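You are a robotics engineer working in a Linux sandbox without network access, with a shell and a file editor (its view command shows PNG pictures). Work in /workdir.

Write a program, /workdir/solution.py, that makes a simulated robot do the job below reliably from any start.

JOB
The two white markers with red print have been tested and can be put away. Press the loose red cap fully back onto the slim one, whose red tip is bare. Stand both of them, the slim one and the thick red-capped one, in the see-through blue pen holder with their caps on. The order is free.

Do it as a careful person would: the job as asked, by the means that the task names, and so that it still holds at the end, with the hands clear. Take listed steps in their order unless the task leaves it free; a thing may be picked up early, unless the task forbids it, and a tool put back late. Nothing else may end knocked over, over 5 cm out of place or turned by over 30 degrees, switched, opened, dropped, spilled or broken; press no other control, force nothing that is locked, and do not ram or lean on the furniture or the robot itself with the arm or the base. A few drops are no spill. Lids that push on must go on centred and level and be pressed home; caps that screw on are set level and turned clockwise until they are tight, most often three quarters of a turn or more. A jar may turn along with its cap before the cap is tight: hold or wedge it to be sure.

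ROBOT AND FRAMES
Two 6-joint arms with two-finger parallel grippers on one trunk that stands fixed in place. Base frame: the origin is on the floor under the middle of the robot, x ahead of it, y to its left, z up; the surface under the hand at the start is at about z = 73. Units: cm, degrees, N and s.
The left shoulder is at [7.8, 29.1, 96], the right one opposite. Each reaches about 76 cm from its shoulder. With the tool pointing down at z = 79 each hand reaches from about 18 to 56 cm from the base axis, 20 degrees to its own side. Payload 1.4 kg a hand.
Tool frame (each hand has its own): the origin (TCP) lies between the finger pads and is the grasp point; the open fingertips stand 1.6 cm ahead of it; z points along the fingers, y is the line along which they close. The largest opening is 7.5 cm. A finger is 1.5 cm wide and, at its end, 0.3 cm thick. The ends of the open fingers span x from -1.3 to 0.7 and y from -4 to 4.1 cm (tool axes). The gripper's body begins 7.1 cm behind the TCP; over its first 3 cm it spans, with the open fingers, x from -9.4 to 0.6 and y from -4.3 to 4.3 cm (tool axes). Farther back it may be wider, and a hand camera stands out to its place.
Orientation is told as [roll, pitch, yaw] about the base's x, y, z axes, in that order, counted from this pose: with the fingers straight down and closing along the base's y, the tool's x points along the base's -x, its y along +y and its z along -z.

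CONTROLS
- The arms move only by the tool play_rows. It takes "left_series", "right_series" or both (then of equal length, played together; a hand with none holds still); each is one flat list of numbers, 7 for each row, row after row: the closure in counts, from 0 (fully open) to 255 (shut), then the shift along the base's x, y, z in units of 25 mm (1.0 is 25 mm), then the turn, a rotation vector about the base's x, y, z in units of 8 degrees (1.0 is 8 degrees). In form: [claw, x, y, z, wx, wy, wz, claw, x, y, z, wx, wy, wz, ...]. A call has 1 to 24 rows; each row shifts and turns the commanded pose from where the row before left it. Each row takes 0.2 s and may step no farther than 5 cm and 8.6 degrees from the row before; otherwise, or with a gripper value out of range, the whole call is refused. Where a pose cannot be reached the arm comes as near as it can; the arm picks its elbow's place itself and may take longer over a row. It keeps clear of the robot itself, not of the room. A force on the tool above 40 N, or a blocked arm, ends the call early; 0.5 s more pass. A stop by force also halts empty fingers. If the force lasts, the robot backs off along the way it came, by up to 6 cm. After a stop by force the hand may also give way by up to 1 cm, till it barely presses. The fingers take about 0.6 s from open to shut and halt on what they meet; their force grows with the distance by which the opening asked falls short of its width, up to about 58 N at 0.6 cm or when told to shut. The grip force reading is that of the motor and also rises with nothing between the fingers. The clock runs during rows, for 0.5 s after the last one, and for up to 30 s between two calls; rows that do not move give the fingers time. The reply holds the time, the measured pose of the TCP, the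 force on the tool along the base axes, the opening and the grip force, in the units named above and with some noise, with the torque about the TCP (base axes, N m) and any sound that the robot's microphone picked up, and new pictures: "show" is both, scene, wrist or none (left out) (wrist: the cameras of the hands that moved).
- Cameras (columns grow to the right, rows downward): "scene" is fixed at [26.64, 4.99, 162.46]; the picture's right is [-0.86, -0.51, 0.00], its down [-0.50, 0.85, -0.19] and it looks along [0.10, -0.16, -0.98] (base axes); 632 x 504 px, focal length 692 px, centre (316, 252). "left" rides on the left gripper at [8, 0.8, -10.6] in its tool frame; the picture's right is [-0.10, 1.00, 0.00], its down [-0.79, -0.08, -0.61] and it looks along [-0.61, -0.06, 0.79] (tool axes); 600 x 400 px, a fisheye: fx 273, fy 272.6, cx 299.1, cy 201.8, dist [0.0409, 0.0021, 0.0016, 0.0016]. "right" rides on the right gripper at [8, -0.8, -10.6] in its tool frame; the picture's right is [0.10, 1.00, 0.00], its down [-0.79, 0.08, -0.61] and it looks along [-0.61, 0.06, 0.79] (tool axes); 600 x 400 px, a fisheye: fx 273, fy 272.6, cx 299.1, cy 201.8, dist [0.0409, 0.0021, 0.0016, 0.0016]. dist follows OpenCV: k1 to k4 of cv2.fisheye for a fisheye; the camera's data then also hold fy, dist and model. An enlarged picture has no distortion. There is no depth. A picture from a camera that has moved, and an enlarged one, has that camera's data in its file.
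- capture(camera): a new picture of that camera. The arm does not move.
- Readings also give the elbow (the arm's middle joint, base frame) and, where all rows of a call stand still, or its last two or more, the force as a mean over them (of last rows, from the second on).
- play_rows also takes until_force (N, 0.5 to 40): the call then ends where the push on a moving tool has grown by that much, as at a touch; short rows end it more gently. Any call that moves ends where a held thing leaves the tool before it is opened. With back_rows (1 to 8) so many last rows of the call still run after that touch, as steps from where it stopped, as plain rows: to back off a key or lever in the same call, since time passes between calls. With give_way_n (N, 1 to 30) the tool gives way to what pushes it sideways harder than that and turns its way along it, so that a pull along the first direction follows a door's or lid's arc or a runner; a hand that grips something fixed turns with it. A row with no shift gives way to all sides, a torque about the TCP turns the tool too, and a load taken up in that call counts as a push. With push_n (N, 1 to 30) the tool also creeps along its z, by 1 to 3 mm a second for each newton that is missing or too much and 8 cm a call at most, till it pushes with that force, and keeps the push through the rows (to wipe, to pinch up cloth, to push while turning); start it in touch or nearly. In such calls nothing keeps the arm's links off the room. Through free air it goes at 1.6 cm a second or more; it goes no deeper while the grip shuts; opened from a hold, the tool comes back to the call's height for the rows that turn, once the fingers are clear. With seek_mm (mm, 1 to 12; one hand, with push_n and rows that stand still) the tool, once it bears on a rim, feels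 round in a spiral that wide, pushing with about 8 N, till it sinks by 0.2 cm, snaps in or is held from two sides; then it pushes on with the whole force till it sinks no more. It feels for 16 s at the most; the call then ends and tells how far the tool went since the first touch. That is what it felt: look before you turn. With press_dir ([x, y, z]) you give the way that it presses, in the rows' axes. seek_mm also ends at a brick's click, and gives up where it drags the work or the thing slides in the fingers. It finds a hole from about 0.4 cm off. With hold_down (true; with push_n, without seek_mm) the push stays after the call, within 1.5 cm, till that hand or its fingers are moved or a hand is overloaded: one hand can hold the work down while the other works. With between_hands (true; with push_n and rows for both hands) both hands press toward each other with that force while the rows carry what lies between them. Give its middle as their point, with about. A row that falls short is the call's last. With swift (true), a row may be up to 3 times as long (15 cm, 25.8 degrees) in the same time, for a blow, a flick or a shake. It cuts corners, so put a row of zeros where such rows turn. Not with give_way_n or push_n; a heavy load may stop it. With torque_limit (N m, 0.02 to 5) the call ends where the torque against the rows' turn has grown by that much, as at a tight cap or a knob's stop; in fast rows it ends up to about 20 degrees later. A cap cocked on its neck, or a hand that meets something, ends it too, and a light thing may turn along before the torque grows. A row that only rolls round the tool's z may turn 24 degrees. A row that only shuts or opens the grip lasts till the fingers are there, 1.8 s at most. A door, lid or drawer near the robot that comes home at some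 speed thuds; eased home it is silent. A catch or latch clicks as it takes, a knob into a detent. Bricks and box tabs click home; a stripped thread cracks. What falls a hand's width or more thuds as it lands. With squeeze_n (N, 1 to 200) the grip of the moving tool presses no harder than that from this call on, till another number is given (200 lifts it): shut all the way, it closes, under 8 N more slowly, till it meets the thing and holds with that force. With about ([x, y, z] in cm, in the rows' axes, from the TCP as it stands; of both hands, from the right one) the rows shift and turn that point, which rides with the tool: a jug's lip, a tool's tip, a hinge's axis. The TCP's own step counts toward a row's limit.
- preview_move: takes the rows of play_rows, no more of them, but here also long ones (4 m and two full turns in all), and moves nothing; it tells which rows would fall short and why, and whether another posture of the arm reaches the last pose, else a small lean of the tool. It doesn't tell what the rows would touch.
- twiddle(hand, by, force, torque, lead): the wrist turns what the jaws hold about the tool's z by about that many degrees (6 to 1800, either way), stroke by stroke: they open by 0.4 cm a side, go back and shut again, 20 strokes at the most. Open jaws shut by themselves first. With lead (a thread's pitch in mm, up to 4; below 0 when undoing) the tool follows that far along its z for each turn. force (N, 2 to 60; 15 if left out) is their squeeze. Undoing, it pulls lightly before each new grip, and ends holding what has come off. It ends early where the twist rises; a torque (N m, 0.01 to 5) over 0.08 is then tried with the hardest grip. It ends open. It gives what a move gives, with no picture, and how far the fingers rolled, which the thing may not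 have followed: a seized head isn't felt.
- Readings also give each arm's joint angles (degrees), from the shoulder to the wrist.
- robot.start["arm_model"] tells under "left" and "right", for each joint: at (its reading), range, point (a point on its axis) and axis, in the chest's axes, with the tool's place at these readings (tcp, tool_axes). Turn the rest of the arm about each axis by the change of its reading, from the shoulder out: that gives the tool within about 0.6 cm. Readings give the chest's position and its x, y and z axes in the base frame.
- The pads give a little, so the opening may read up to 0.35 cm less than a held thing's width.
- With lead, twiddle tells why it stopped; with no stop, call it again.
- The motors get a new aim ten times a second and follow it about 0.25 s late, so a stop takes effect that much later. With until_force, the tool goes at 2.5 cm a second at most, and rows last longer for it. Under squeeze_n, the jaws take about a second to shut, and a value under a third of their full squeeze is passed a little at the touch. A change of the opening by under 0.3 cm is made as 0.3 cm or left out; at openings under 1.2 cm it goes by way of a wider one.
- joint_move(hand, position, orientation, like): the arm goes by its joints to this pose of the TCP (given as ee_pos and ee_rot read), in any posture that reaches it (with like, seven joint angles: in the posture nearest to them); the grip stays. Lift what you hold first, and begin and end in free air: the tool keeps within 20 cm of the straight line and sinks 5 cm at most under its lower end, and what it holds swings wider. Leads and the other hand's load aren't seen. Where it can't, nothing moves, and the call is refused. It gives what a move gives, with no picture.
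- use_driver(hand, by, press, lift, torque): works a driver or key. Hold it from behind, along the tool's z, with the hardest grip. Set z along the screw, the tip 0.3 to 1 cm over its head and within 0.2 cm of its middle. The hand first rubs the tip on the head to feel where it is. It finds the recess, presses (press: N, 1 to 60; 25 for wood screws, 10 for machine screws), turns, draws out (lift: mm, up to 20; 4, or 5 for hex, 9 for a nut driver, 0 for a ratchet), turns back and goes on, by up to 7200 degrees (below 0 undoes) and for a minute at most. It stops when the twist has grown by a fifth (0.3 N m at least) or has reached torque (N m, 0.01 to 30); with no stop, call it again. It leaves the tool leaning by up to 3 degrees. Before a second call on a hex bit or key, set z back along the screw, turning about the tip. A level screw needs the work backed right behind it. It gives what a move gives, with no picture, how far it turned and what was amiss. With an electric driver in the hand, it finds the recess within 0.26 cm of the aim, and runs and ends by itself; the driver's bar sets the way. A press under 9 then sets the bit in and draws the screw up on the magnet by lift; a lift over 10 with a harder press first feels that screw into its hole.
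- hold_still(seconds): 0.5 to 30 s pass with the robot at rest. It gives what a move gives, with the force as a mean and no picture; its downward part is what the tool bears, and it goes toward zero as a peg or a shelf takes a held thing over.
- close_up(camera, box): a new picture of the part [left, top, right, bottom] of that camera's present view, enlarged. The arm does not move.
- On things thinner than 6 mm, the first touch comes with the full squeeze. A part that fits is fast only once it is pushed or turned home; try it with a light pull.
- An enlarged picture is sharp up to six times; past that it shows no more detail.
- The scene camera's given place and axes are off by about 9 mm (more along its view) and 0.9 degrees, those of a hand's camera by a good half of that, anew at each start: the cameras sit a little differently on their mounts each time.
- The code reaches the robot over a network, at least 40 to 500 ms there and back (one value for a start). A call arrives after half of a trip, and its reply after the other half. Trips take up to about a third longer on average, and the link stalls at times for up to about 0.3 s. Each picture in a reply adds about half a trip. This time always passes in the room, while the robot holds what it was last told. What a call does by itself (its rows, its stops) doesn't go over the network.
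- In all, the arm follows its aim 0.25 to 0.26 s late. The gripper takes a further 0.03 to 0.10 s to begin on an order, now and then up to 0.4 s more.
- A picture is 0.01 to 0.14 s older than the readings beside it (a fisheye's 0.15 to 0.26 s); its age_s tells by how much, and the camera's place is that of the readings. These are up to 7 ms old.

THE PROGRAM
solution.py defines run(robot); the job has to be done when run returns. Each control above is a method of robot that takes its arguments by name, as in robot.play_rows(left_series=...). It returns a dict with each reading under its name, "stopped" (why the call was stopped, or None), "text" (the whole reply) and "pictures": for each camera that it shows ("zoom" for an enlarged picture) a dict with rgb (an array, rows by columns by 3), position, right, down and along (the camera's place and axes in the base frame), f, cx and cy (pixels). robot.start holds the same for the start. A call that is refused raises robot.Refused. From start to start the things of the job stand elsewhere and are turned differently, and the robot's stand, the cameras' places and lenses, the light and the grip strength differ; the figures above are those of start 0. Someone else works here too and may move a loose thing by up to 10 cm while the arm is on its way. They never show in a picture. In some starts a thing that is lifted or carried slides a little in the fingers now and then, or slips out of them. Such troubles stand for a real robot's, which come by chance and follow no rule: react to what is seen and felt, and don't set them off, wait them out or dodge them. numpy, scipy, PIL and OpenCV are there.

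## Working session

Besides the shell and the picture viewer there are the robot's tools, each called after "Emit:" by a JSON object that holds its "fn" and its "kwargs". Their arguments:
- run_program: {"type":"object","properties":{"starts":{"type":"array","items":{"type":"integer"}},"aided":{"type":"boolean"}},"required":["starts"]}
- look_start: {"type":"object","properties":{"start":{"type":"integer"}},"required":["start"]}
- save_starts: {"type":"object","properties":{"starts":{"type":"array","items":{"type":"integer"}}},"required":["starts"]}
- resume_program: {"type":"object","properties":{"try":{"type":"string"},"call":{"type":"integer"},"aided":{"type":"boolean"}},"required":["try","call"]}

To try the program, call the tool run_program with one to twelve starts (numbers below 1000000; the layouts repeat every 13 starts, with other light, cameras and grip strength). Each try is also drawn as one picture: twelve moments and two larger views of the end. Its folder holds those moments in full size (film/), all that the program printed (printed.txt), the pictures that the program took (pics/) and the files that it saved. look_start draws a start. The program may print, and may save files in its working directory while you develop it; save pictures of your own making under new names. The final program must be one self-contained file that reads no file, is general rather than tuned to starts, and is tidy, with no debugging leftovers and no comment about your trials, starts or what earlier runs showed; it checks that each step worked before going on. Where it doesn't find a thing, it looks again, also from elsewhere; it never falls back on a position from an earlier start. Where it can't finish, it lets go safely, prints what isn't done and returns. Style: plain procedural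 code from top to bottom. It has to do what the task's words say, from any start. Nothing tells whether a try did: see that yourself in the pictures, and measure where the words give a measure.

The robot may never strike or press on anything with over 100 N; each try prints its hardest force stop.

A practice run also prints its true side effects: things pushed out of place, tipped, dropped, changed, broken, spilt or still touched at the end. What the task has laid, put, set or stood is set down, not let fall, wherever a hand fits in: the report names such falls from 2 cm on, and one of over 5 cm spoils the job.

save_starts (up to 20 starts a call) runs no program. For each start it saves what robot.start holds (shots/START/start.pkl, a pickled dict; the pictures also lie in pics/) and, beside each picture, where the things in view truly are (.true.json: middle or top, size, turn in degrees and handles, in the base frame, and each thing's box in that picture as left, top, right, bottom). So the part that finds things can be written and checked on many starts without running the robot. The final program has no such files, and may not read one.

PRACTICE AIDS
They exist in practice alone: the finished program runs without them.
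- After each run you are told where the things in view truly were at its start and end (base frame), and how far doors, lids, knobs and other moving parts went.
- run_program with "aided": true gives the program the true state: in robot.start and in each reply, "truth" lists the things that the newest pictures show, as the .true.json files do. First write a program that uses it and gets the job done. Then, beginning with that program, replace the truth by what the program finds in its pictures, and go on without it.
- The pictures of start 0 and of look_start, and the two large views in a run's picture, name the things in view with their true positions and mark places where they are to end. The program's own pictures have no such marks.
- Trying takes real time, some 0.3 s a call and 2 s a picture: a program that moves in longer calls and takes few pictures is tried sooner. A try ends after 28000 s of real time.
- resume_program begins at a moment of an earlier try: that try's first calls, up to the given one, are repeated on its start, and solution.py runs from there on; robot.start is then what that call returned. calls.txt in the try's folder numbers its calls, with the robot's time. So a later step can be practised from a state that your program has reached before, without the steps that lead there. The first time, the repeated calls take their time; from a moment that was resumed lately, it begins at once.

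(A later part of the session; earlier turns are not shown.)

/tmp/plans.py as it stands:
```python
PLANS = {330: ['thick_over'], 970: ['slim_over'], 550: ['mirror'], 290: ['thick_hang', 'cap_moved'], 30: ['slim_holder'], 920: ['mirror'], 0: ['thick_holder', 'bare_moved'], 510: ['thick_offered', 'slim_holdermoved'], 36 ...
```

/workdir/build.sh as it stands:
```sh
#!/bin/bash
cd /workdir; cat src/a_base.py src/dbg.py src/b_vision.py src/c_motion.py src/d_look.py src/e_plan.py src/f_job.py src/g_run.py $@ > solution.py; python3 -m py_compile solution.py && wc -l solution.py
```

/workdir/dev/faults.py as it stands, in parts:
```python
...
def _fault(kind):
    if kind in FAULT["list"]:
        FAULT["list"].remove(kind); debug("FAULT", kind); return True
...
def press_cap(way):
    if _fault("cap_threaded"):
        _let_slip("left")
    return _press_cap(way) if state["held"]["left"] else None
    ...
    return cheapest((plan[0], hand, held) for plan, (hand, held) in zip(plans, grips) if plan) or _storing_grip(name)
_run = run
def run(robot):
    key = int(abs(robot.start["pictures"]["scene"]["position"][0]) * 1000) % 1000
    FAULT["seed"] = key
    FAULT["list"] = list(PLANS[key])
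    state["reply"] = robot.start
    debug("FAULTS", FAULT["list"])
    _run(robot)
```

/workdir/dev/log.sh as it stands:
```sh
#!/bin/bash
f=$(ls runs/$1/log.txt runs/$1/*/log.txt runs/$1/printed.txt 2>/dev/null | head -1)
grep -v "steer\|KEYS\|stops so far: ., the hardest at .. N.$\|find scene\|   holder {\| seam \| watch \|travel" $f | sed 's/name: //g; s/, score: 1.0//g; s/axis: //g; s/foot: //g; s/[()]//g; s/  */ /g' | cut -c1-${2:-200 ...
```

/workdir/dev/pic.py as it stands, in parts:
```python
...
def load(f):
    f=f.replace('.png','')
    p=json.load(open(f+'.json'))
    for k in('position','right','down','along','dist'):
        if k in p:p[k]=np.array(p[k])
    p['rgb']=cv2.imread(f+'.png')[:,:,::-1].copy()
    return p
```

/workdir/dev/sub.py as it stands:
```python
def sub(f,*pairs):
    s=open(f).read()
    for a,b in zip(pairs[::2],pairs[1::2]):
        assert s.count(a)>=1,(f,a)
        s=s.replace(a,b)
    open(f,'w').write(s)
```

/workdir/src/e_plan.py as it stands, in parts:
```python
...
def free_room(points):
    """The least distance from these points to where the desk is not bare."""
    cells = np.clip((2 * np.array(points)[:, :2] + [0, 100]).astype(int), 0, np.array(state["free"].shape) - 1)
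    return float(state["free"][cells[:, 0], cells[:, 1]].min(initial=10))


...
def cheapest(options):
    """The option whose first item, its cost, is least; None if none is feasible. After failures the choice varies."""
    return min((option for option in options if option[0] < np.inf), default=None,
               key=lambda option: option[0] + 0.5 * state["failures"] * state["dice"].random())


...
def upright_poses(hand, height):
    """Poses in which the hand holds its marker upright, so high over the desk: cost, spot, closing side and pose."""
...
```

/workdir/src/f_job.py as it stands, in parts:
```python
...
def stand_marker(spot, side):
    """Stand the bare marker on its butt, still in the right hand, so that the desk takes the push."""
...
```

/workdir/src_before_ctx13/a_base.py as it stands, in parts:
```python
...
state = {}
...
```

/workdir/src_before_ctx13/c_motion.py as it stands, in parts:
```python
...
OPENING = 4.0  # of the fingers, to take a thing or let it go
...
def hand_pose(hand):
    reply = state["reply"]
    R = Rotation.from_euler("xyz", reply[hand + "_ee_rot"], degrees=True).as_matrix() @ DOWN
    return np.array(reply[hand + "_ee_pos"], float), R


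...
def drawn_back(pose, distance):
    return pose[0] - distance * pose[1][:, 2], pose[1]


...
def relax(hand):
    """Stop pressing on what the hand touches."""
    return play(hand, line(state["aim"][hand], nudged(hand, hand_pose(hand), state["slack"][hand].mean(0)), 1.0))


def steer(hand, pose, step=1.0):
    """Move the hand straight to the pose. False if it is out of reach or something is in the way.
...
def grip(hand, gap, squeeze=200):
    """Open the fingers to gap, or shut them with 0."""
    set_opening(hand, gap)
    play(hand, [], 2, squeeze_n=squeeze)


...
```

```bash
cd /workdir && python3 - <<'EOF'
exec(open('/workdir/dev/sub.py').read())
sub('dev/faults.py','''_run = run
''','''def _leave(hand):
    held = state["held"][hand]; state["held"][hand] = None
    relax(hand); grip(hand, OPENING); steer(hand, drawn_back(hand_pose(hand), 6))
_thread_cap = thread_cap
def thread_cap(marker):
    if _fault("bare_stood"):
        return _leave("right")
    return _thread_cap(marker)
_hand_over = hand_over
def hand_over(taker, held):
    if _fault(held["name"] + "_stood"):
        _, spot, side, _ = cheapest((c + np.exp(1.5 - free_room([s])), s, d, p) for c, s, d, p in upright_poses("right", 0))
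        stand_marker(spot, side); _leave("right")
        return False
    return _hand_over(taker, held)
_run = run
''','''key = int(abs(robot.start["pictures"]["scene"]["position"][0]) * 1000) % 1000''','''key = int(sum(np.abs(robot.start["pictures"]["scene"]["position"])) * 100 + 0.5)''')
import json,numpy as np
P={731:['thick_holder','bare_moved'],736:['bare_over','thick_holdermoved'],715:['thick_stood'],716:['bare_stood'],718:['slim_stood'],728:['slim_holder'],729:['thick_inside','slim_stood'],730:['thick_holder','slim_over'],732:['bare_stood','thick_stood'],733:['slim_holder','thick_holder'],735:['cap_lift','bare_lift'],737:['cap_threaded','thick_lift']}
out={}
for s,f in P.items():
    p=json.load(open(f'runs/038_start{s}/pics/000_scene.json'))['position']
    out[int(sum(np.abs(p))*100+0.5)]=f
assert len(out)==12
open('/tmp/plans.py','w').write('PLANS = %r\n'%out)
print(out)
EOF
./build.sh dev/faults.py /tmp/plans.py
```

```text
{17843: ['thick_holder', 'bare_moved'], 20745: ['bare_over', 'thick_holdermoved'], 21928: ['thick_stood'], 21463: ['bare_stood'], 22652: ['slim_stood'], 21475: ['slim_holder'], 22305: ['thick_inside', 'slim_stood'], 19256: ['thick_holder', 'slim_over'], 23148: ['bare_stood', 'thick_stood'], 21000: ['slim_holder', 'thick_holder'], 22116: ['cap_lift', 'bare_lift'], 19263: ['cap_threaded', 'thick_lift']}
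1992 solution.py
```

Emit:
{"fn": "run_program", "kwargs": {"starts": [715,716,718,728,729,730,731,732,733,735,736,737]}}

```text
start 715: the program ran to its end; ended at 347 s after 300 calls; force stops 0; side effects: none; picture: runs/039_start715/film.png
truly, at the start (base frame, cm): red ink permanent marker middle [44.8, 0.4, 73.8], turned 179.0 degrees; pen holder top [55.2, -6.3, 73.4], turned -153.0 degrees; red ink slim permanent marker middle [45.0, -16.6, 73.6], turned 180.0 degrees; slim permanent marker cap middle [34.9, -8.0, 75.1], turned 180.0 degrees; permanent marker cap middle [44.7, -4.7, 73.8], turned 179.0 degrees; pen holder middle [55.2, -6.3, 78.4], turned -153.0 degrees; refillable permanent marker cap middle [46.8, 11.4, 73.8], turned 117.0 degrees; fineliner cap middle [50.1, 2.7, 73.6], turned 56.0 degrees; fineliner middle [54.5, -0.2, 73.5], turned 56.0 degrees; curled top note middle [63.7, -27.2, 75.9], its own corners [[68.0, -26.7, 79.0], [59.6, -28.8, 79.0], [59.8, -29.6, 73.6], [68.2, -27.5, 73.6]], 36% lying open; sticky note pad middle [63.2, -25.2, 73.3], turned -166.0 degrees; click pen middle [63.0, -26.2, 74.0], turned 104.0 degrees; black ink refillable permanent marker middle [51.4, 13.7, 73.8], turned 117.0 degrees; rubber stamp middle [49.0, 27.0, 76.9], turned -160.0 degrees; click pen button middle [69.4, -24.7, 74.0], slid to -0.0 (shut 0.0, open 0.8); slim permanent marker cap middle [65.9, -0.7, 73.7], turned 28.0 degrees
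truly, at the end (base frame, cm): red ink permanent marker middle [56.3, -8.8, 80.0], turned 79.0 degrees; red ink slim permanent marker middle [54.7, -4.3, 79.9], turned 74.0 degrees; rubber stamp middle [49.0, 27.0, 76.9], turned -160.0 degrees; ink pad middle [50.0, 41.0, 73.8], turned 180.0 degrees; refillable permanent marker cap middle [46.8, 11.4, 73.8], turned 117.0 degrees; black ink refillable permanent marker middle [51.4, 13.7, 73.8], turned 117.0 degrees; permanent marker cap middle [56.4, -8.7, 85.2], turned 79.0 degrees; slim permanent marker cap middle [54.6, -4.3, 85.0], turned -136.0 degrees; marker refill pot middle [50.0, 56.0, 76.5], turned -120.0 degrees; pen holder middle [55.2, -6.3, 78.4], turned -153.0 degrees; fineliner cap middle [50.1, 2.7, 73.6], turned 56.0 degrees; curled top note middle [63.7, -27.2, 75.9], its own corners [[68.0, -26.7, 79.0], [59.6, -28.8, 79.0], [59.8, -29.6, 73.6], [68.2, -27.5, 73.6]], 36% lying open; click pen middle [63.0, -26.2, 74.0], turned 104.0 degrees; sticky note pad middle [63.2, -25.2, 73.3], turned -166.0 degrees; block of packing slips middle [64.0, 32.5, 73.5], turned -172.0 degrees
truly, parts that move: click pen button slides from 0 (shut) to 8 (open) mm: -0 at the start, -0 to -0 on the way, -0 at the end

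start 716: the program ran to its end; ended at 437 s after 340 calls; force stops 0; side effects: none; picture: runs/039_start716/film.png
truly, at the start (base frame, cm): red ink permanent marker middle [49.8, 10.4, 73.8], turned 179.0 degrees; pen holder top [58.8, -1.6, 73.4], turned 71.0 degrees; red ink slim permanent marker middle [50.0, -6.6, 73.6], turned 180.0 degrees; slim permanent marker cap middle [39.9, 2.0, 75.1], turned 180.0 degrees; refillable permanent marker cap middle [51.8, 21.4, 73.8], turned 117.0 degrees; permanent marker cap middle [49.7, 5.3, 73.8], turned 179.0 degrees; pen holder middle [58.8, -1.6, 78.4], turned 71.0 degrees; black ink refillable permanent marker middle [56.4, 23.7, 73.8], turned 117.0 degrees; rubber stamp middle [54.0, 37.0, 76.9], turned -160.0 degrees; fineliner middle [63.6, -5.5, 73.5], turned -79.0 degrees; curled top note middle [68.7, -17.2, 75.9], its own corners [[73.0, -16.7, 79.0], [64.7, -18.8, 79.0], [64.8, -19.6, 73.6], [73.2, -17.5, 73.6]], 36% lying open; sticky note pad middle [68.2, -15.2, 73.3], turned -166.0 degrees; click pen middle [68.0, -16.2, 74.0], turned 104.0 degrees; fineliner cap middle [68.7, -4.5, 73.6], turned -79.0 degrees; slim permanent marker cap middle [70.9, 9.3, 73.7], turned 28.0 degrees; click pen button middle [74.4, -14.7, 74.0], slid to -0.0 (shut 0.0, open 0.8)
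truly, at the end (base frame, cm): red ink permanent marker middle [61.3, -3.1, 80.0], turned 101.0 degrees; pen holder top [58.8, -1.6, 73.4], turned 71.0 degrees; red ink slim permanent marker middle [56.8, -0.8, 79.9], turned 26.0 degrees; refillable permanent marker cap middle [51.8, 21.4, 73.8], turned 117.0 degrees; rubber stamp middle [54.0, 37.0, 76.9], turned -160.0 degrees; black ink refillable permanent marker middle [56.4, 23.7, 73.8], turned 117.0 degrees; ink pad middle [55.0, 51.0, 73.8], turned 180.0 degrees; slim permanent marker cap middle [56.8, -0.7, 85.0], turned 71.0 degrees
truly, parts that move: click pen button slides from 0 (shut) to 8 (open) mm: -0 at the start, -0 to -0 on the way, -0 at the end

start 718: the program ran to its end; ended at 369 s after 317 calls; force stops 0; side effects: none; picture: runs/039_start718/film.png
truly, at the start (base frame, cm): red ink permanent marker middle [39.8, 5.4, 73.8], turned 179.0 degrees; pen holder top [50.2, -4.5, 73.4], turned 12.0 degrees; red ink slim permanent marker middle [40.0, -11.6, 73.6], turned 180.0 degrees; slim permanent marker cap middle [29.9, -3.0, 75.1], turned 180.0 degrees; refillable permanent marker cap middle [41.8, 16.4, 73.8], turned 117.0 degrees; permanent marker cap middle [39.7, 0.3, 73.8], turned 179.0 degrees; black ink refillable permanent marker middle [46.4, 18.7, 73.8], turned 117.0 degrees; pen holder middle [50.2, -4.5, 78.4], turned 12.0 degrees; fineliner middle [49.3, -10.6, 73.5], turned -139.0 degrees; rubber stamp middle [44.0, 32.0, 76.9], turned -160.0 degrees; fineliner cap middle [52.8, -14.5, 73.6], turned -139.0 degrees; slim permanent marker cap middle [60.9, 4.3, 73.7], turned 28.0 degrees; curled top note middle [58.7, -22.2, 75.9],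 its own corners [[63.0, -21.7, 79.0], [54.7, -23.8, 79.0], [54.8, -24.6, 73.6], [63.2, -22.5, 73.6]], 36% lying open; slim whiteboard marker cap middle [64.3, 8.5, 73.7], turned 20.0 degrees; sticky note pad middle [58.2, -20.2, 73.3], turned -166.0 degrees; click pen middle [58.0, -21.2, 74.0], turned 104.0 degrees
truly, at the end (base frame, cm): red ink permanent marker middle [50.6, -7.1, 80.0], turned 62.0 degrees; pen holder top [50.2, -4.5, 73.4], turned 12.0 degrees; red ink slim permanent marker middle [49.9, -2.3, 79.9], turned 99.0 degrees; rubber stamp middle [44.0, 32.0, 76.9], turned -160.0 degrees; refillable permanent marker cap middle [41.8, 16.4, 73.8], turned 117.0 degrees; black ink refillable permanent marker middle [46.4, 18.7, 73.8], turned 117.0 degrees; ink pad middle [45.0, 46.0, 73.8], turned 180.0 degrees; permanent marker cap middle [50.6, -7.1, 85.2], turned 62.0 degrees; fineliner middle [49.3, -10.6, 73.5], turned -139.0 degrees; fineliner cap middle [52.8, -14.5, 73.6], turned -139.0 degrees; slim permanent marker cap middle [50.0, -2.3, 85.0], turned -33.0 degrees; curled top note middle [58.7, -22.2, 75.9], its own corners [[63.0, -21.7, 79.0], [54.7, -23.8, 79.0], [54.8, -24.6, 73.6], [63.2, -22.5, 73.6]], 36% lying open; pen holder middle [50.2, -4.5, 78.4], turned 12.0 degrees; click pen middle [58.0, -21.2, 74.0], turned 104.0 degrees; sticky note pad middle [58.2, -20.2, 73.3], turned -166.0 degrees; block of packing slips middle [59.0, 37.5, 73.5], turned -172.0 degrees
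truly, parts that move: click pen button slides from 0 (shut) to 8 (open) mm: -0 at the start, -0 to -0 on the way, -0 at the end

start 728: the program ran to its end; ended at 313 s after 270 calls; force stops 0; side effects: none; picture: runs/039_start728/film.png
truly, at the start (base frame, cm): red ink permanent marker middle [44.8, 0.4, 73.8], turned 179.0 degrees; pen holder top [55.2, -6.3, 73.4], turned -153.0 degrees; red ink slim permanent marker middle [45.0, -16.6, 73.6], turned 180.0 degrees; slim permanent marker cap middle [34.9, -8.0, 75.1], turned 180.0 degrees; ink pad middle [50.0, 41.0, 73.8], turned 180.0 degrees; permanent marker cap middle [44.7, -4.7, 73.8], turned 179.0 degrees; rubber stamp middle [49.0, 27.0, 76.9], turned -160.0 degrees; marker refill pot middle [50.0, 56.0, 76.5], turned -120.0 degrees; pen holder middle [55.2, -6.3, 78.4], turned -153.0 degrees; curled top note middle [63.7, -27.2, 75.9], its own corners [[68.0, -26.7, 79.0], [59.6, -28.8, 79.0], [59.8, -29.6, 73.6], [68.2, -27.5, 73.6]], 36% lying open; mesh pen pot middle [50.5, 69.0, 77.9], turned 180.0 degrees; click pen middle [63.0, -26.2, 74.0], turned 104.0 degrees; sticky note pad middle [63.2, -25.2, 73.3], turned -166.0 degrees; fineliner cap middle [50.1, 2.7, 73.6], turned 56.0 degrees; fineliner middle [54.5, -0.2, 73.5], turned 56.0 degrees; refillable permanent marker cap middle [46.8, 11.4, 73.8], turned 117.0 degrees
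truly, at the end (base frame, cm): red ink permanent marker middle [56.4, -8.7, 80.0], turned 79.0 degrees; pen holder top [55.2, -6.3, 73.4], turned -153.0 degrees; red ink slim permanent marker middle [55.9, -3.5, 80.9], turned 88.0 degrees; rubber stamp middle [49.0, 27.0, 76.9], turned -160.0 degrees; ink pad middle [50.0, 41.0, 73.8], turned 180.0 degrees; refillable permanent marker cap middle [46.8, 11.4, 73.8], turned 117.0 degrees; black ink refillable permanent marker middle [51.4, 13.7, 73.8], turned 117.0 degrees; permanent marker cap middle [56.4, -8.7, 85.2], turned 79.0 degrees; marker refill pot middle [50.0, 56.0, 76.5], turned -120.0 degrees; slim permanent marker cap middle [55.9, -3.5, 86.0], turned 100.0 degrees; pen holder middle [55.2, -6.3, 78.4], turned -153.0 degrees; fineliner cap middle [50.1, 2.7, 73.6], turned 56.0 degrees; curled top note middle [63.7, -27.2, 75.9], its own corners [[68.0, -26.7, 79.0], [59.6, -28.8, 79.0], [59.8, -29.6, 73.6], [68.2, -27.5, 73.6]], 36% lying open; click pen middle [63.0, -26.2, 74.0], turned 104.0 degrees; sticky note pad middle [63.2, -25.2, 73.3], turned -166.0 degrees; block of packing slips middle [64.0, 32.5, 73.5], turned -172.0 degrees
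truly, parts that move: click pen button slides from 0 (shut) to 8 (open) mm: -0 at the start, -0 to -0 on the way, -0 at the end

start 729: the program ran to its end; ended at 395 s after 331 calls; force stops 0; side effects: none; picture: runs/039_start729/film.png
truly, at the start (base frame, cm): red ink permanent marker middle [49.8, 10.4, 73.8], turned 179.0 degrees; pen holder top [58.8, -1.6, 73.4], turned 71.0 degrees; red ink slim permanent marker middle [50.0, -6.6, 73.6], turned 180.0 degrees; slim permanent marker cap middle [39.9, 2.0, 75.1], turned 180.0 degrees; permanent marker cap middle [49.7, 5.3, 73.8], turned 179.0 degrees; pen holder middle [58.8, -1.6, 78.4], turned 71.0 degrees; rubber stamp middle [54.0, 37.0, 76.9], turned -160.0 degrees; fineliner middle [63.6, -5.5, 73.5], turned -79.0 degrees; ink pad middle [55.0, 51.0, 73.8], turned 180.0 degrees; refillable permanent marker cap middle [51.8, 21.4, 73.8], turned 117.0 degrees; marker refill pot middle [55.0, 66.0, 76.5], turned -120.0 degrees; curled top note middle [68.7, -17.2, 75.9], its own corners [[73.0, -16.7, 79.0], [64.7, -18.8, 79.0], [64.8, -19.6, 73.6], [73.2, -17.5, 73.6]], 36% lying open; sticky note pad middle [68.2, -15.2, 73.3], turned -166.0 degrees; click pen middle [68.0, -16.2, 74.0], turned 104.0 degrees; fineliner cap middle [68.7, -4.5, 73.6], turned -79.0 degrees
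truly, at the end (base frame, cm): red ink permanent marker middle [60.5, -2.9, 80.0], turned 74.0 degrees; pen holder top [58.7, -1.7, 73.4], turned 71.0 degrees; red ink slim permanent marker middle [56.5, -0.9, 79.9], turned -151.0 degrees; refillable permanent marker cap middle [51.8, 21.4, 73.8], turned 117.0 degrees; rubber stamp middle [54.0, 37.0, 76.9], turned -160.0 degrees; black ink refillable permanent marker middle [56.4, 23.7, 73.8], turned 117.0 degrees; ink pad middle [55.0, 51.0, 73.8], turned 180.0 degrees; slim permanent marker cap middle [56.4, -0.9, 85.0], turned -170.0 degrees
truly, parts that move: click pen button slides from 0 (shut) to 8 (open) mm: -0 at the start, -0 to -0 on the way, -0 at the end

start 730: the program ran to its end; ended at 774 s after 668 calls; force stops 0; side effects: none; picture: runs/039_start730/film.png
truly, at the start (base frame, cm): red ink permanent marker middle [39.8, 10.4, 73.8], turned 179.0 degrees; pen holder top [48.6, -3.0, 73.4], turned 45.0 degrees; red ink slim permanent marker middle [40.0, -6.6, 73.6], turned 180.0 degrees; refillable permanent marker cap middle [41.8, 21.4, 73.8], turned 117.0 degrees; permanent marker cap middle [39.7, 5.3, 73.8], turned 179.0 degrees; slim permanent marker cap middle [29.9, 2.0, 75.1], turned 180.0 degrees; black ink refillable permanent marker middle [46.4, 23.7, 73.8], turned 117.0 degrees; pen holder middle [48.6, -3.0, 78.4], turned 45.0 degrees; rubber stamp middle [44.0, 37.0, 76.9], turned -160.0 degrees; fineliner middle [51.1, -8.6, 73.5], turned -106.0 degrees; slim permanent marker cap middle [60.9, 9.3, 73.7], turned 28.0 degrees; slim whiteboard marker cap middle [64.3, 13.5, 73.7], turned 20.0 degrees; black ink slim permanent marker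 middle [63.3, 4.8, 73.7], turned 28.0 degrees; fineliner cap middle [56.2, -10.0, 73.6], turned -106.0 degrees; curled top note middle [58.7, -17.2, 75.9], its own corners [[63.0, -16.7, 79.0], [54.7, -18.8, 79.0], [54.8, -19.6, 73.6], [63.2, -17.5, 73.6]], 36% lying open; black ink slim whiteboard marker middle [66.0, 8.7, 73.7], turned 20.0 degrees
truly, at the end (base frame, cm): red ink permanent marker middle [52.0, -10.1, 74.6], turned 159.0 degrees; pen holder top [48.6, -3.0, 73.4], turned 45.0 degrees; red ink slim permanent marker middle [50.3, -5.1, 79.9], turned 124.0 degrees; rubber stamp middle [44.0, 37.0, 76.9], turned -160.0 degrees; refillable permanent marker cap middle [41.8, 21.4, 73.8], turned 117.0 degrees; black ink refillable permanent marker middle [46.4, 23.7, 73.8], turned 117.0 degrees; ink pad middle [45.0, 51.0, 73.8], turned 180.0 degrees; slim permanent marker cap middle [50.3, -5.2, 85.0], turned -51.0 degrees; fineliner middle [51.2, -8.3, 73.5], turned 77.0 degrees; pen holder middle [48.6, -3.0, 78.4], turned 45.0 degrees; curled top note middle [58.7, -17.2, 75.9], its own corners [[63.0, -16.7, 79.0], [54.7, -18.8, 79.0], [54.8, -19.6, 73.6], [63.2, -17.5, 73.6]], 36% lying open; block of packing slips middle [59.0, 42.5, 73.5], turned -172.0 degrees; click pen middle [58.0, -16.2, 74.0], turned 104.0 degrees; sticky note pad middle [58.2, -15.2, 73.3], turned -166.0 degrees; permanent marker cap middle [53.6, -5.3, 75.2], turned 159.0 degrees; fineliner cap middle [56.3, -9.6, 73.6], turned 77.0 degrees
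truly, parts that move: click pen button slides from 0 (shut) to 8 (open) mm: -0 at the start, -0 to -0 on the way, -0 at the end
Not done: the slim marker does not stand in the holder.

start 731: the program ran to its end; ended at 364 s after 261 calls; force stops 0; side effects: none; picture: runs/039_start731/film.png
truly, at the start (base frame, cm): red ink permanent marker middle [39.8, 5.4, 73.8], turned 179.0 degrees; pen holder top [50.2, -4.5, 73.4], turned 12.0 degrees; red ink slim permanent marker middle [40.0, -11.6, 73.6], turned 180.0 degrees; slim permanent marker cap middle [29.9, -3.0, 75.1], turned 180.0 degrees; fineliner middle [49.3, -10.6, 73.5], turned -139.0 degrees; refillable permanent marker cap middle [41.8, 16.4, 73.8], turned 117.0 degrees; pen holder middle [50.2, -4.5, 78.4], turned 12.0 degrees; fineliner cap middle [52.8, -14.5, 73.6], turned -139.0 degrees; permanent marker cap middle [39.7, 0.3, 73.8], turned 179.0 degrees; curled top note middle [58.7, -22.2, 75.9], its own corners [[63.0, -21.7, 79.0], [54.7, -23.8, 79.0], [54.8, -24.6, 73.6], [63.2, -22.5, 73.6]], 36% lying open; black ink refillable permanent marker middle [46.4, 18.7, 73.8], turned 117.0 degrees; click pen middle [58.0, -21.2, 74.0], turned 104.0 degrees; sticky note pad middle [58.2, -20.2, 73.3], turned -166.0 degrees; rubber stamp middle [44.0, 32.0, 76.9], turned -160.0 degrees; slim permanent marker cap middle [60.9, 4.3, 73.7], turned 28.0 degrees; black ink slim permanent marker middle [63.3, -0.2, 73.7], turned 28.0 degrees
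truly, at the end (base frame, cm): red ink permanent marker middle [50.4, -7.0, 80.0], turned 37.0 degrees; pen holder top [50.2, -4.5, 73.4], turned 12.0 degrees; red ink slim permanent marker middle [50.3, -2.2, 79.9], turned 76.0 degrees; rubber stamp middle [44.0, 32.0, 76.9], turned -160.0 degrees; refillable permanent marker cap middle [41.8, 16.4, 73.8], turned 117.0 degrees; black ink refillable permanent marker middle [46.4, 18.7, 73.8], turned 117.0 degrees; ink pad middle [45.0, 46.0, 73.8], turned 180.0 degrees; permanent marker cap middle [50.5, -7.0, 85.2], turned 37.0 degrees; fineliner middle [49.3, -10.6, 73.5], turned -139.0 degrees; fineliner cap middle [52.8, -14.5, 73.6], turned -139.0 degrees; slim permanent marker cap middle [50.2, -2.2, 85.0], turned -123.0 degrees; curled top note middle [58.7, -22.2, 75.9], its own corners [[63.0, -21.7, 79.0], [54.7, -23.8, 79.0], [54.8, -24.6, 73.6], [63.2, -22.5, 73.6]], 36% lying open; pen holder middle [50.2, -4.5, 78.4], turned 12.0 degrees; click pen middle [58.0, -21.2, 74.0], turned 104.0 degrees; sticky note pad middle [58.2, -20.2, 73.3], turned -166.0 degrees; block of packing slips middle [59.0, 37.5, 73.5], turned -172.0 degrees
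truly, parts that move: click pen button slides from 0 (shut) to 8 (open) mm: -0 at the start, -0 to -0 on the way, -0 at the end

start 732: the program ran to its end; ended at 578 s after 434 calls; force stops 0; side effects: none; picture: runs/039_start732/film.png
truly, at the start (base frame, cm): red ink permanent marker middle [49.8, 0.4, 73.8], turned 179.0 degrees; pen holder top [59.8, -9.7, 73.4], turned 158.0 degrees; red ink slim permanent marker middle [50.0, -16.6, 73.6], turned 180.0 degrees; slim permanent marker cap middle [39.9, -8.0, 75.1], turned 180.0 degrees; refillable permanent marker cap middle [51.8, 11.4, 73.8], turned 117.0 degrees; permanent marker cap middle [49.7, -4.7, 73.8], turned 179.0 degrees; black ink refillable permanent marker middle [56.4, 13.7, 73.8], turned 117.0 degrees; rubber stamp middle [54.0, 27.0, 76.9], turned -160.0 degrees; pen holder middle [59.8, -9.7, 78.4], turned 158.0 degrees; fineliner cap middle [63.2, 0.0, 73.6], turned 7.0 degrees; fineliner middle [64.0, -5.2, 73.5], turned 7.0 degrees; curled top note middle [68.7, -27.2, 75.9], its own corners [[73.0, -26.7, 79.0], [64.6, -28.8, 79.0], [64.8, -29.6, 73.6], [73.2, -27.5, 73.6]], 36% lying open; sticky note pad middle [68.2, -25.2, 73.3], turned -166.0 degrees; click pen middle [68.0, -26.2, 74.0], turned 104.0 degrees; slim permanent marker cap middle [70.9, -0.7, 73.7], turned 28.0 degrees
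truly, at the end (base frame, cm): red ink permanent marker middle [62.5, -11.3, 80.0], turned 78.0 degrees; pen holder top [59.9, -9.8, 73.4], turned 158.0 degrees; red ink slim permanent marker middle [58.3, -8.7, 79.9], turned 69.0 degrees; rubber stamp middle [54.0, 27.0, 76.9], turned -160.0 degrees; refillable permanent marker cap middle [51.8, 11.4, 73.8], turned 117.0 degrees; ink pad middle [55.0, 41.0, 73.8], turned 180.0 degrees; slim permanent marker cap middle [58.2, -8.6, 85.0], turned 98.0 degrees; black ink refillable permanent marker middle [56.4, 13.7, 73.8], turned 117.0 degrees; permanent marker cap middle [62.5, -11.2, 85.2], turned 78.0 degrees; pen holder middle [59.9, -9.8, 78.4], turned 158.0 degrees; marker refill pot middle [55.0, 56.0, 76.5], turned -120.0 degrees
truly, parts that move: click pen button slides from 0 (shut) to 8 (open) mm: -0 at the start, -0 to -0 on the way, -0 at the end

start 733: the program ran to its end; ended at 957 s after 1036 calls; force stops 0; side effects: marker red/cap was dropped, not set down; picture: runs/039_start733/film.png
truly, at the start (base frame, cm): red ink permanent marker middle [49.8, 0.4, 73.8], turned 179.0 degrees; pen holder top [60.0, -8.1, 73.4], turned 87.0 degrees; red ink slim permanent marker middle [50.0, -16.6, 73.6], turned 180.0 degrees; slim permanent marker cap middle [39.9, -8.0, 75.1], turned 180.0 degrees; refillable permanent marker cap middle [51.8, 11.4, 73.8], turned 117.0 degrees; permanent marker cap middle [49.7, -4.7, 73.8], turned 179.0 degrees; black ink refillable permanent marker middle [56.4, 13.7, 73.8], turned 117.0 degrees; rubber stamp middle [54.0, 27.0, 76.9], turned -160.0 degrees; pen holder middle [60.0, -8.1, 78.4], turned 87.0 degrees; fineliner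 middle [65.6, -10.6, 73.5], turned -64.0 degrees
truly, at the end (base frame, cm): red ink permanent marker middle [79.1, -7.7, 73.8], turned -162.0 degrees; pen holder top [59.9, -8.2, 73.4], turned 87.0 degrees; red ink slim permanent marker middle [68.3, -22.0, 74.2], turned -105.0 degrees; rubber stamp middle [54.0, 27.0, 76.9], turned -160.0 degrees; refillable permanent marker cap middle [51.8, 11.4, 73.8], turned 117.0 degrees; ink pad middle [55.0, 41.0, 73.8], turned 180.0 degrees; black ink refillable permanent marker middle [56.4, 13.7, 73.8], turned 117.0 degrees; marker refill pot middle [55.0, 56.0, 76.5], turned -120.0 degrees; pen holder middle [59.9, -8.2, 78.4], turned 87.0 degrees
truly, parts that move: click pen button slides from 0 (shut) to 8 (open) mm: -0 at the start, -0 to -0 on the way, -0 at the end
Not done: the thick marker does not stand in the holder.
Not done: the slim marker does not stand in the holder.

start 735: the program ran to its end; ended at 579 s after 352 calls; force stops 0; side effects: none; picture: runs/039_start735/film.png
truly, at the start (base frame, cm): red ink permanent marker middle [44.8, 10.4, 73.8], turned 179.0 degrees; pen holder top [56.1, -1.5, 73.4], turned 82.0 degrees; red ink slim permanent marker middle [45.0, -6.6, 73.6], turned 180.0 degrees; slim permanent marker cap middle [34.9, 2.0, 75.1], turned 180.0 degrees; refillable permanent marker cap middle [46.8, 21.4, 73.8], turned 117.0 degrees; permanent marker cap middle [44.7, 5.3, 73.8], turned 179.0 degrees; pen holder middle [56.1, -1.5, 78.4], turned 82.0 degrees; black ink refillable permanent marker middle [51.4, 23.7, 73.8], turned 117.0 degrees; rubber stamp middle [49.0, 37.0, 76.9], turned -160.0 degrees; fineliner middle [61.5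, -4.4, 73.5], turned -68.0 degrees; curled top note middle [63.7, -17.2, 75.9], its own corners [[68.0, -16.7, 79.0], [59.7, -18.8, 79.0], [59.8, -19.6, 73.6], [68.2, -17.5, 73.6]], 36% lying open; sticky note pad middle [63.2, -15.2, 73.3], turned -166.0 degrees; click pen middle [63.0, -16.2, 74.0], turned 104.0 degrees; slim permanent marker cap middle [65.9, 9.3, 73.7], turned 28.0 degrees
truly, at the end (base frame, cm): red ink permanent marker middle [58.9, -2.4, 80.0], turned 79.0 degrees; pen holder top [56.1, -1.5, 73.4], turned 82.0 degrees; red ink slim permanent marker middle [54.1, -1.3, 79.9], turned 0.0 degrees; refillable permanent marker cap middle [46.8, 21.4, 73.8], turned 117.0 degrees; rubber stamp middle [49.0, 37.0, 76.9], turned -160.0 degrees; black ink refillable permanent marker middle [51.4, 23.7, 73.8], turned 117.0 degrees; ink pad middle [50.0, 51.0, 73.8], turned 180.0 degrees; slim permanent marker cap middle [54.1, -1.3, 85.0], turned 48.0 degrees; permanent marker cap middle [58.9, -2.3, 85.2], turned 79.0 degrees; curled top note middle [63.7, -17.2, 75.9], its own corners [[68.0, -16.7, 79.0], [59.7, -18.8, 79.0], [59.8, -19.6, 73.6], [68.2, -17.5, 73.6]], 36% lying open
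truly, parts that move: click pen button slides from 0 (shut) to 8 (open) mm: -0 at the start, -0 to -0 on the way, -0 at the end

start 736: the program ran to its end; ended at 443 s after 296 calls; force stops 0; side effects: none; picture: runs/039_start736/film.png
truly, at the start (base frame, cm): red ink permanent marker middle [44.8, 0.4, 73.8], turned 179.0 degrees; pen holder top [53.9, -10.3, 73.4], turned -23.0 degrees; red ink slim permanent marker middle [45.0, -16.6, 73.6], turned 180.0 degrees; slim permanent marker cap middle [34.9, -8.0, 75.1], turned 180.0 degrees; refillable permanent marker cap middle [46.8, 11.4, 73.8], turned 117.0 degrees; fineliner cap middle [50.3, -20.0, 73.6], turned -174.0 degrees; fineliner middle [49.7, -14.8, 73.5], turned -174.0 degrees; permanent marker cap middle [44.7, -4.7, 73.8], turned 179.0 degrees; black ink refillable permanent marker middle [51.4, 13.7, 73.8], turned 117.0 degrees; pen holder middle [53.9, -10.3, 78.4], turned -23.0 degrees; rubber stamp middle [49.0, 27.0, 76.9], turned -160.0 degrees; curled top note middle [63.7, -27.2, 75.9], its own corners [[68.0, -26.7, 79.0], [59.6, -28.8, 79.0], [59.8, -29.6, 73.6], [68.2, -27.5, 73.6]], 36% lying open; sticky note pad middle [63.2, -25.2, 73.3], turned -166.0 degrees; click pen middle [63.0, -26.2, 74.0], turned 104.0 degrees; slim permanent marker cap middle [65.9, -0.7, 73.7], turned 28.0 degrees; click pen button middle [69.4, -24.7, 74.0], slid to -0.0 (shut 0.0, open 0.8)
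truly, at the end (base frame, cm): red ink permanent marker middle [56.2, -11.8, 80.0], turned 82.0 degrees; red ink slim permanent marker middle [52.2, -9.1, 79.9], turned 81.0 degrees; rubber stamp middle [49.0, 27.0, 76.9], turned -160.0 degrees; fineliner cap middle [50.3, -20.0, 73.6], turned -174.0 degrees; refillable permanent marker cap middle [46.8, 11.4, 73.8], turned 117.0 degrees; ink pad middle [50.0, 41.0, 73.8], turned 180.0 degrees; slim permanent marker cap middle [52.2, -9.1, 85.0], turned -127.0 degrees; fineliner middle [49.7, -14.8, 73.5], turned -174.0 degrees; permanent marker cap middle [56.2, -11.8, 85.2], turned 82.0 degrees; black ink refillable permanent marker middle [51.4, 13.7, 73.8], turned 117.0 degrees; pen holder middle [53.9, -10.3, 78.4], turned -23.0 degrees; marker refill pot middle [50.0, 56.0, 76.5], turned -120.0 degrees; curled top note middle [63.7, -27.2, 75.9], its own corners [[68.0, -26.7, 79.0], [59.6, -28.8, 79.0], [59.8, -29.6, 73.6], [68.2, -27.5, 73.6]], 36% lying open; click pen middle [63.0, -26.2, 74.0], turned 104.0 degrees; sticky note pad middle [63.2, -25.2, 73.3], turned -166.0 degrees; block of packing slips middle [64.0, 32.5, 73.5], turned -172.0 degrees
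truly, parts that move: click pen button slides from 0 (shut) to 8 (open) mm: -0 at the start, -0 to -0 on the way, -0 at the end

start 737: the program ran to its end; ended at 299 s after 247 calls; force stops 0; side effects: none; picture: runs/039_start737/film.png
truly, at the start (base frame, cm): red ink permanent marker middle [44.8, 5.4, 73.8], turned 179.0 degrees; pen holder top [56.0, -3.9, 73.4], turned 9.0 degrees; red ink slim permanent marker middle [45.0, -11.6, 73.6], turned 180.0 degrees; refillable permanent marker cap middle [46.8, 16.4, 73.8], turned 117.0 degrees; slim permanent marker cap middle [34.9, -3.0, 75.1], turned 180.0 degrees; black ink refillable permanent marker middle [51.4, 18.7, 73.8], turned 117.0 degrees; permanent marker cap middle [44.7, 0.3, 73.8], turned 179.0 degrees; rubber stamp middle [49.0, 32.0, 76.9], turned -160.0 degrees; fineliner middle [54.8, -9.9, 73.5], turned -142.0 degrees; pen holder middle [56.0, -3.9, 78.4], turned 9.0 degrees; fineliner cap middle [58.1, -14.0, 73.6], turned -141.0 degrees; curled top note middle [63.7, -22.2, 75.9], its own corners [[68.0, -21.7, 79.0], [59.7, -23.8, 79.0], [59.8, -24.6, 73.6], [68.2, -22.5, 73.6]], 36% lying open; click pen middle [63.0, -21.2, 74.0], turned 104.0 degrees; sticky note pad middle [63.2, -20.2, 73.3], turned -166.0 degrees; slim permanent marker cap middle [65.9, 4.3, 73.7], turned 28.0 degrees; slim whiteboard marker cap middle [69.3, 8.5, 73.7], turned 20.0 degrees
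truly, at the end (base frame, cm): red ink permanent marker middle [56.3, -6.6, 80.0], turned 97.0 degrees; pen holder top [56.0, -3.9, 73.4], turned 9.0 degrees; red ink slim permanent marker middle [56.4, -1.7, 79.9], turned 74.0 degrees; rubber stamp middle [49.0, 32.0, 76.9], turned -160.0 degrees; refillable permanent marker cap middle [46.8, 16.4, 73.8], turned 117.0 degrees; black ink refillable permanent marker middle [51.4, 18.7, 73.8], turned 117.0 degrees; ink pad middle [50.0, 46.0, 73.8], turned 180.0 degrees; permanent marker cap middle [56.3, -6.5, 85.2], turned 97.0 degrees; fineliner middle [54.8, -9.9, 73.5], turned -142.0 degrees; fineliner cap middle [58.1, -14.0, 73.6], turned -141.0 degrees; slim permanent marker cap middle [56.3, -1.6, 85.0], turned 107.0 degrees; curled top note middle [63.7, -22.2, 75.9], its own corners [[68.0, -21.7, 79.0], [59.7, -23.8, 79.0], [59.8, -24.6, 73.6], [68.2, -22.5, 73.6]], 36% lying open; pen holder middle [56.0, -3.9, 78.4], turned 9.0 degrees; marker refill pot middle [50.0, 61.0, 76.5], turned -120.0 degrees; click pen middle [63.0, -21.2, 74.0], turned 104.0 degrees; sticky note pad middle [63.2, -20.2, 73.3], turned -166.0 degrees
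truly, parts that move: click pen button slides from 0 (shut) to 8 (open) mm: -0 at the start, -0 to -0 on the way, -0 at the end
```

```bash
cd /workdir; for s in 730 728 735; do echo == $s; dev/log.sh 039_start$s 200 | grep "FAULT\|DROP\|FAILED\|SURVEY\|STOP\|TEXT\|MIRROR\|BLOCK\|put down\|insertion\|floor\|rim \|FALLEN\|mistaken\|in holder" | cut -c1-190; done
```

```text
== 730
[0|0] FAULTS [thick_holder, slim_over]
[4|8] SURVEY [47.17 -4.21 83.9 ] [thick mid [38.2 8.55 73.85] axis [-0. -1. 0.] score 0.80, bare mid [38.54 -7.98 73.65] axis [ 0.01 -1. 0. ] score 0.91, cap mid [28.61 0.43 75.15] axis [0. 
[64|47] SURVEY [47.16 -4.21 83.9 ] [bare mid [38.54 -7.98 73.65] axis [ 0.01 -1. 0. ] score 0.91, cap mid [28.62 0.42 75.15] axis [0. 0. 1.] score 0.94]
[64|47] insertion left 3.70, [ 1.42, -2.01, 0. ], [0.87, 0.5 , 0. ]
[70|48] FAULT thick_holder
[74|51] DROPPED left
[74|51] FAILED store_marker thick,
[77|61] SURVEY [47.16 -4.19 83.9 ] [thick mid [ 50.88 -11.16 73.85] axis [0.37 0.93 0. ] score 0.68, bare mid [38.54 -7.98 73.65] axis [ 0.01 -1. 0. ] score 0.91, cap mid [28.6 0.44 75.15] a
[77|61] FAILED store_marker thick,
[99|77] SURVEY [47.17 -4.2 83.9 ] [bare mid [38.54 -7.98 73.65] axis [ 0.01 -1. 0. ] score 0.91, cap mid [28.6 0.44 75.15] axis [0. 0. 1.] score 0.94, thick mid [53.16 -7.41 73.85] axis [0.4
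[99|77] FAILED store_marker thick,
[115|93] SURVEY [47.17 -4.2 83.9 ] [bare mid [38.54 -7.98 73.65] axis [ 0.01 -1. 0. ] score 0.91, cap mid [28.62 0.42 75.15] axis [0. 0. 1.] score 0.94, thick mid [53.16 -7.42 73.85] axis [0
[115|93] FAILED store_marker thick,
[115|102] SURVEY [47.16 -4.2 83.9 ] [thick mid [ 50.88 -11.16 73.85] axis [0.37 0.93 0. ] score 0.68, bare mid [38.54 -7.98 73.65] axis [ 0.01 -1. 0. ] score 0.91, cap mid [28.6 0.44 75.15] 
[115|102] FAILED store_marker thick,
[115|111] SURVEY [47.16 -4.2 83.9 ] [thick mid [ 50.88 -11.16 73.85] axis [0.37 0.93 0. ] score 0.68, bare mid [38.54 -7.98 73.65] axis [ 0.01 -1. 0. ] score 0.91, cap mid [28.61 0.44 75.15]
[115|111] FAILED store_marker thick,
[115|120] SURVEY [47.16 -4.2 83.9 ] [thick mid [ 50.88 -11.16 73.85] axis [0.37 0.93 0. ] score 0.68, bare mid [38.54 -7.98 73.65] axis [ 0.01 -1. 0. ] score 0.95, cap mid [28.59 0.45 75.15]
[182|149] put down 0.23
[210|172] SURVEY [47.17 -4.2 83.9 ] [thick mid [ 50.88 -11.16 73.85] axis [0.37 0.93 0. ] score 0.68, bare mid [ 36.68 -19.56 73.65] axis [-0.54 0.84 0. ] score 0.97]
[288|232] TEXT [heard: snap]
[301|238] FAULT slim_over
[305|241] DROPPED right
[305|241] FAILED store_marker slim,
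[309|245] mistaken thick mid [25.56 3.28 72.94] axis [-0.32 0.95 0.03] score 0.61
[309|249] SURVEY [47.17 -4.2 83.9 ] [thick mid [ 50.88 -11.16 73.85] axis [0.37 0.93 0. ] score 0.68, slim mid [25.69 3.33 73.65] axis [-0.31 0.95 0. ] score 0.94]
[333|263] put down 1.73
[357|284] SURVEY [47.17 -4.2 83.9 ] [thick mid [ 50.88 -11.16 73.85] axis [0.37 0.93 0. ] score 0.68, slim mid [31.3 -7.68 73.65] axis [-0.53 -0.85 0. ] score 0.94]
[411|322] SURVEY [47.17 -4.2 83.9 ] [thick mid [ 50.88 -11.16 73.85] axis [0.37 0.93 0. ] score 0.68]
[411|322] insertion left 3.78, [ 1.41, -2.01, 0. ], [0.64, 0.77, 0. ]
[439|339] rim -1.85
[450|348] floor 0.01
[454|352] in holder right 1.03 slim mid [49.07 -2.57 80.73] axis [ 0.02 -0.07 1. ] score 0.95 -0.22 -0.0
[461|369] SURVEY [47.16 -4.2 83.9 ] []
[461|369] FAILED look_for_strays [slim],
[529|424] SURVEY [47.16 -4.2 83.9 ] []
[529|426] in holder scene 1.12 thick mid [49.78 -2.47 80.32] axis [-0.2 0.09 0.98] score 0.39 0.46 -0.06
[529|426] FAILED store_marker thick,
[588|481] SURVEY [47.16 -4.2 83.9 ] []
[588|483] in holder scene 1.12 thick mid [49.32 -2.34 80.23] axis [-0.14 0.07 0.99] score 0.38 0.42 -0.09
[588|483] FAILED store_marker thick,
[648|541] SURVEY [47.16 -4.2 83.9 ] []
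[648|543] in holder scene 1.12 thick mid [49.37 -2.38 80.14] axis [-0.14 0.08 0.99] score 0.38 0.41 -0.19
[648|543] FAILED store_marker thick,
[706|598] SURVEY [47.16 -4.2 83.9 ] []
[706|600] in holder scene 1.12 thick mid [49.29 -2.34 80.26] axis [-0.14 0.07 0.99] score 0.38 0.41 -0.08
[706|600] FAILED store_marker thick,
[766|655] SURVEY [47.16 -4.2 83.9 ] []
[766|657] in holder scene 1.12 thick mid [50.35 -2.65 80.47] axis [-0.3 0.11 0.95] score 0.46 0.47 0.0
[766|657] FALLEN IN thick [1.94 1.51 0. ]
[766|668] SURVEY [47.16 -4.2 83.9 ] [slim mid [50.24 -7.19 79.8 ] axis [0. 0. 1.] score 0.70]
== 728
[0|0] FAULTS [slim_holder]
[3|8] SURVEY [56.31 -6.8 83.9 ] [thick mid [46.05 -0.28 73.85] axis [-0.02 -1. 0. ] score 0.96, bare mid [ 46.1 -16.9 73.65] axis [-0.02 -1. 0. ] score 0.96, cap mid [36.06 -8.26 75.15] axis
[54|43] SURVEY [56.31 -6.8 83.9 ] [bare mid [ 46.1 -16.89 73.65] axis [-0.02 -1. 0. ] score 0.96, cap mid [36.03 -8.23 75.15] axis [0. 0. 1.] score 0.94]
[54|43] insertion left 3.25, [ 0.9 , -2.29, 0. ], [0.77, 0.64, 0. ]
[78|59] rim -1.76
[87|67] floor 0.26
[92|71] in holder right 0.92 thick mid [56.82 -7.73 81.43] axis [-0.03 0. 1. ] score 0.96 -0.17 0.1
[99|78] SURVEY [56.31 -6.79 83.9 ] [bare mid [ 46.1 -16.9 73.65] axis [-0.02 -1. 0. ] score 0.96, cap mid [36.02 -8.23 75.15] axis [0. 0. 1.] score 0.94]
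[205|164] TEXT [heard: snap]
[241|188] SURVEY [56.31 -6.79 83.9 ] []
[241|188] insertion left 1.73, [-0.68, 2.36, 0. ], [0.87, 0.5 , 0. ]
[244|189] FAULT slim_holder
[248|192] DROPPED left
[248|192] FAILED store_marker slim,
[305|253] SURVEY [56.33 -6.81 83.9 ] []
[305|255] in holder scene 0.85 slim mid [57.08 -3.84 80.84] axis [-0.01 -0.04 1. ] score 0.94 0.73 0.07
[305|255] FALLEN IN slim [-0.67 2.37 0. ]
[305|270] SURVEY [56.33 -6.81 83.9 ] []
[305|270] FAILED look_for_strays [thick, slim],
== 735
[0|0] FAULTS [cap_lift, bare_lift]
[4|8] SURVEY [57.93 -1.94 83.9 ] [thick mid [46.52 9.76 73.85] axis [-0.02 -1. 0. ] score 0.97, bare mid [46.68 -7.05 73.65] axis [-0.01 -1. 0. ] score 0.97, cap mid [36.4 1.72 75.15] axis [
[34|23] put down 0.38
[56|40] SURVEY [57.93 -1.94 83.9 ] [thick mid [31.61 -5.18 73.85] axis [ 0.06 -1. 0. ] score 0.96, bare mid [46.68 -7.05 73.65] axis [-0.01 -1. 0. ] score 0.97, cap mid [36.41 1.71 75.15] ax
[113|73] SURVEY [57.93 -1.94 83.9 ] [bare mid [46.68 -7.05 73.65] axis [-0.01 -1. 0. ] score 0.97, cap mid [36.42 1.71 75.15] axis [0. 0. 1.] score 0.94]
[113|73] insertion left 3.32, [ 2.34, -0.76, 0. ], [0.77, 0.64, 0. ]
[146|90] rim -1.66
[157|98] floor 0.1
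[163|102] in holder right 1.05 thick mid [57.88 -0.9 80.61] axis [ 0.01 -0.02 1. ] score 0.96 -0.06 0.07
[170|109] SURVEY [57.93 -1.94 83.9 ] [bare mid [46.68 -7.05 73.65] axis [-0.01 -1. 0. ] score 0.97, cap mid [36.44 1.7 75.15] axis [0. 0. 1.] score 0.94]
[194|119] FAULT cap_lift
[201|123] DROPPED left
[204|124] FAILED cap_marker 
[204|129] SURVEY [57.94 -1.94 83.9 ] [bare mid [46.68 -7.05 73.65] axis [-0.01 -1. 0. ] score 0.97, cap mid [37.9 3.41 73.66] axis [-0.97 0.25 0. ] score 0.94]
[234|144] put down 0.8
[258|162] SURVEY [57.94 -1.94 83.9 ] [bare mid [46.68 -7.05 73.65] axis [-0.01 -1. 0. ] score 0.97, cap mid [38.73 12.34 73.66] axis [-0.05 1. 0. ] score 0.99]
[286|176] put down 0.43
[316|189] FAILED cap_marker 
[331|200] SURVEY [57.93 -1.94 83.9 ] [bare mid [44.62 -4.89 73.65] axis [ 0.02 -1. 0. ] score 0.85, cap mid [35.72 13. 75.15] axis [0. 0. 1.] score 0.92]
[371|223] FAULT bare_lift
[376|226] DROPPED right
[376|226] FAILED cap_marker 
[389|234] SURVEY [57.93 -1.94 83.9 ] [bare mid [44.62 -4.82 73.65] axis [ 0.04 -1. 0. ] score 0.84]
[478|294] TEXT [heard: snap]
[523|319] SURVEY [57.94 -1.94 83.9 ] []
[523|319] insertion left 1.86, [-2.4 , 0.53, 0. ], [0.77, 0.64, 0. ]
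[552|335] rim -1.88
[564|344] floor 0.03
[569|348] in holder right 0.82 slim mid [53.34 0.41 80.17] axis [ 0.01 -0.03 1. ] score 0.98 -0.51 0.11
[577|352] SURVEY [57.93 -1.95 83.9 ] []
[577|352] FAILED look_for_strays [thick, slim],
```

```bash
cd /workdir && grep -h "in holder" runs/03[4789]*/log.txt | awk '{for(i=1;i<=NF;i++) if($i=="score") print $4, $5, $(i+1)}' | sort -k3 -n | awk '{printf "%s:%s/%s  ", $1,$2,$3}' | cut -c1-1500; echo; grep -n "debug" src/[bcdefg]_*.py | grep -v "^\S*:\s*debug" 
```

```text
right:0.91/0.00  scene:1.12/0.38  scene:1.12/0.38  scene:1.12/0.38  scene:1.12/0.39  scene:1.12/0.46  right:0.71/0.66  left:0.87/0.85  right:slim/0.88  right:0.76/0.89  right:0.78/0.89  right:0.74/0.92  right:thick/0.92  right:0.81/0.93  right:0.94/0.93  right:0.98/0.93  right:slim/0.93  right:slim/0.93  right:thick/0.93  left:0.93/0.94  right:0.75/0.94  right:0.84/0.94  right:0.86/0.94  right:0.93/0.94  right:1.11/0.94  right:slim/0.94  right:slim/0.94  right:thick/0.94  right:thick/0.94  scene:0.85/0.94  right:0.84/0.95  right:0.91/0.95  right:0.97/0.95  right:0.97/0.95  right:0.99/0.95  right:0.99/0.95  right:1.01/0.95  right:1.03/0.95  right:1.06/0.95  right:1.06/0.95  right:1.08/0.95  right:slim/0.95  right:slim/0.95  right:slim/0.95  right:thick/0.95  right:thick/0.95  right:thick/0.95  right:0.74/0.96  right:0.81/0.96  right:0.81/0.96  right:0.82/0.96  right:0.82/0.96  right:0.84/0.96  right:0.84/0.96  right:0.84/0.96  right:0.86/0.96  right:0.9/0.96  right:0.9/0.96  right:0.92/0.96  right:0.92/0.96  right:0.94/0.96  right:0.94/0.96  right:0.97/0.96  right:0.97/0.96  right:1.0/0.96  right:1.05/0.96  right:1.1/0.96  right:1.11/0.96  right:slim/0.96  right:thick/0.96  right:thick/0.96  right:thick/0.96  right:thick/0.96  right:thick/0.96  scene:1.11/0.96  left:0.81/0.97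  left:0.91/0.97  right:0.72/0.97  right:0.72/0.97  right:0.76/0.97  right:0.78/0.97  right:0.8/0.97  right:0.85/0.97  right:0.87/0.97  right:0.91/0.97  right:0.96/0.97  right:1.04/0.97  right:1.05/0.97  r
```

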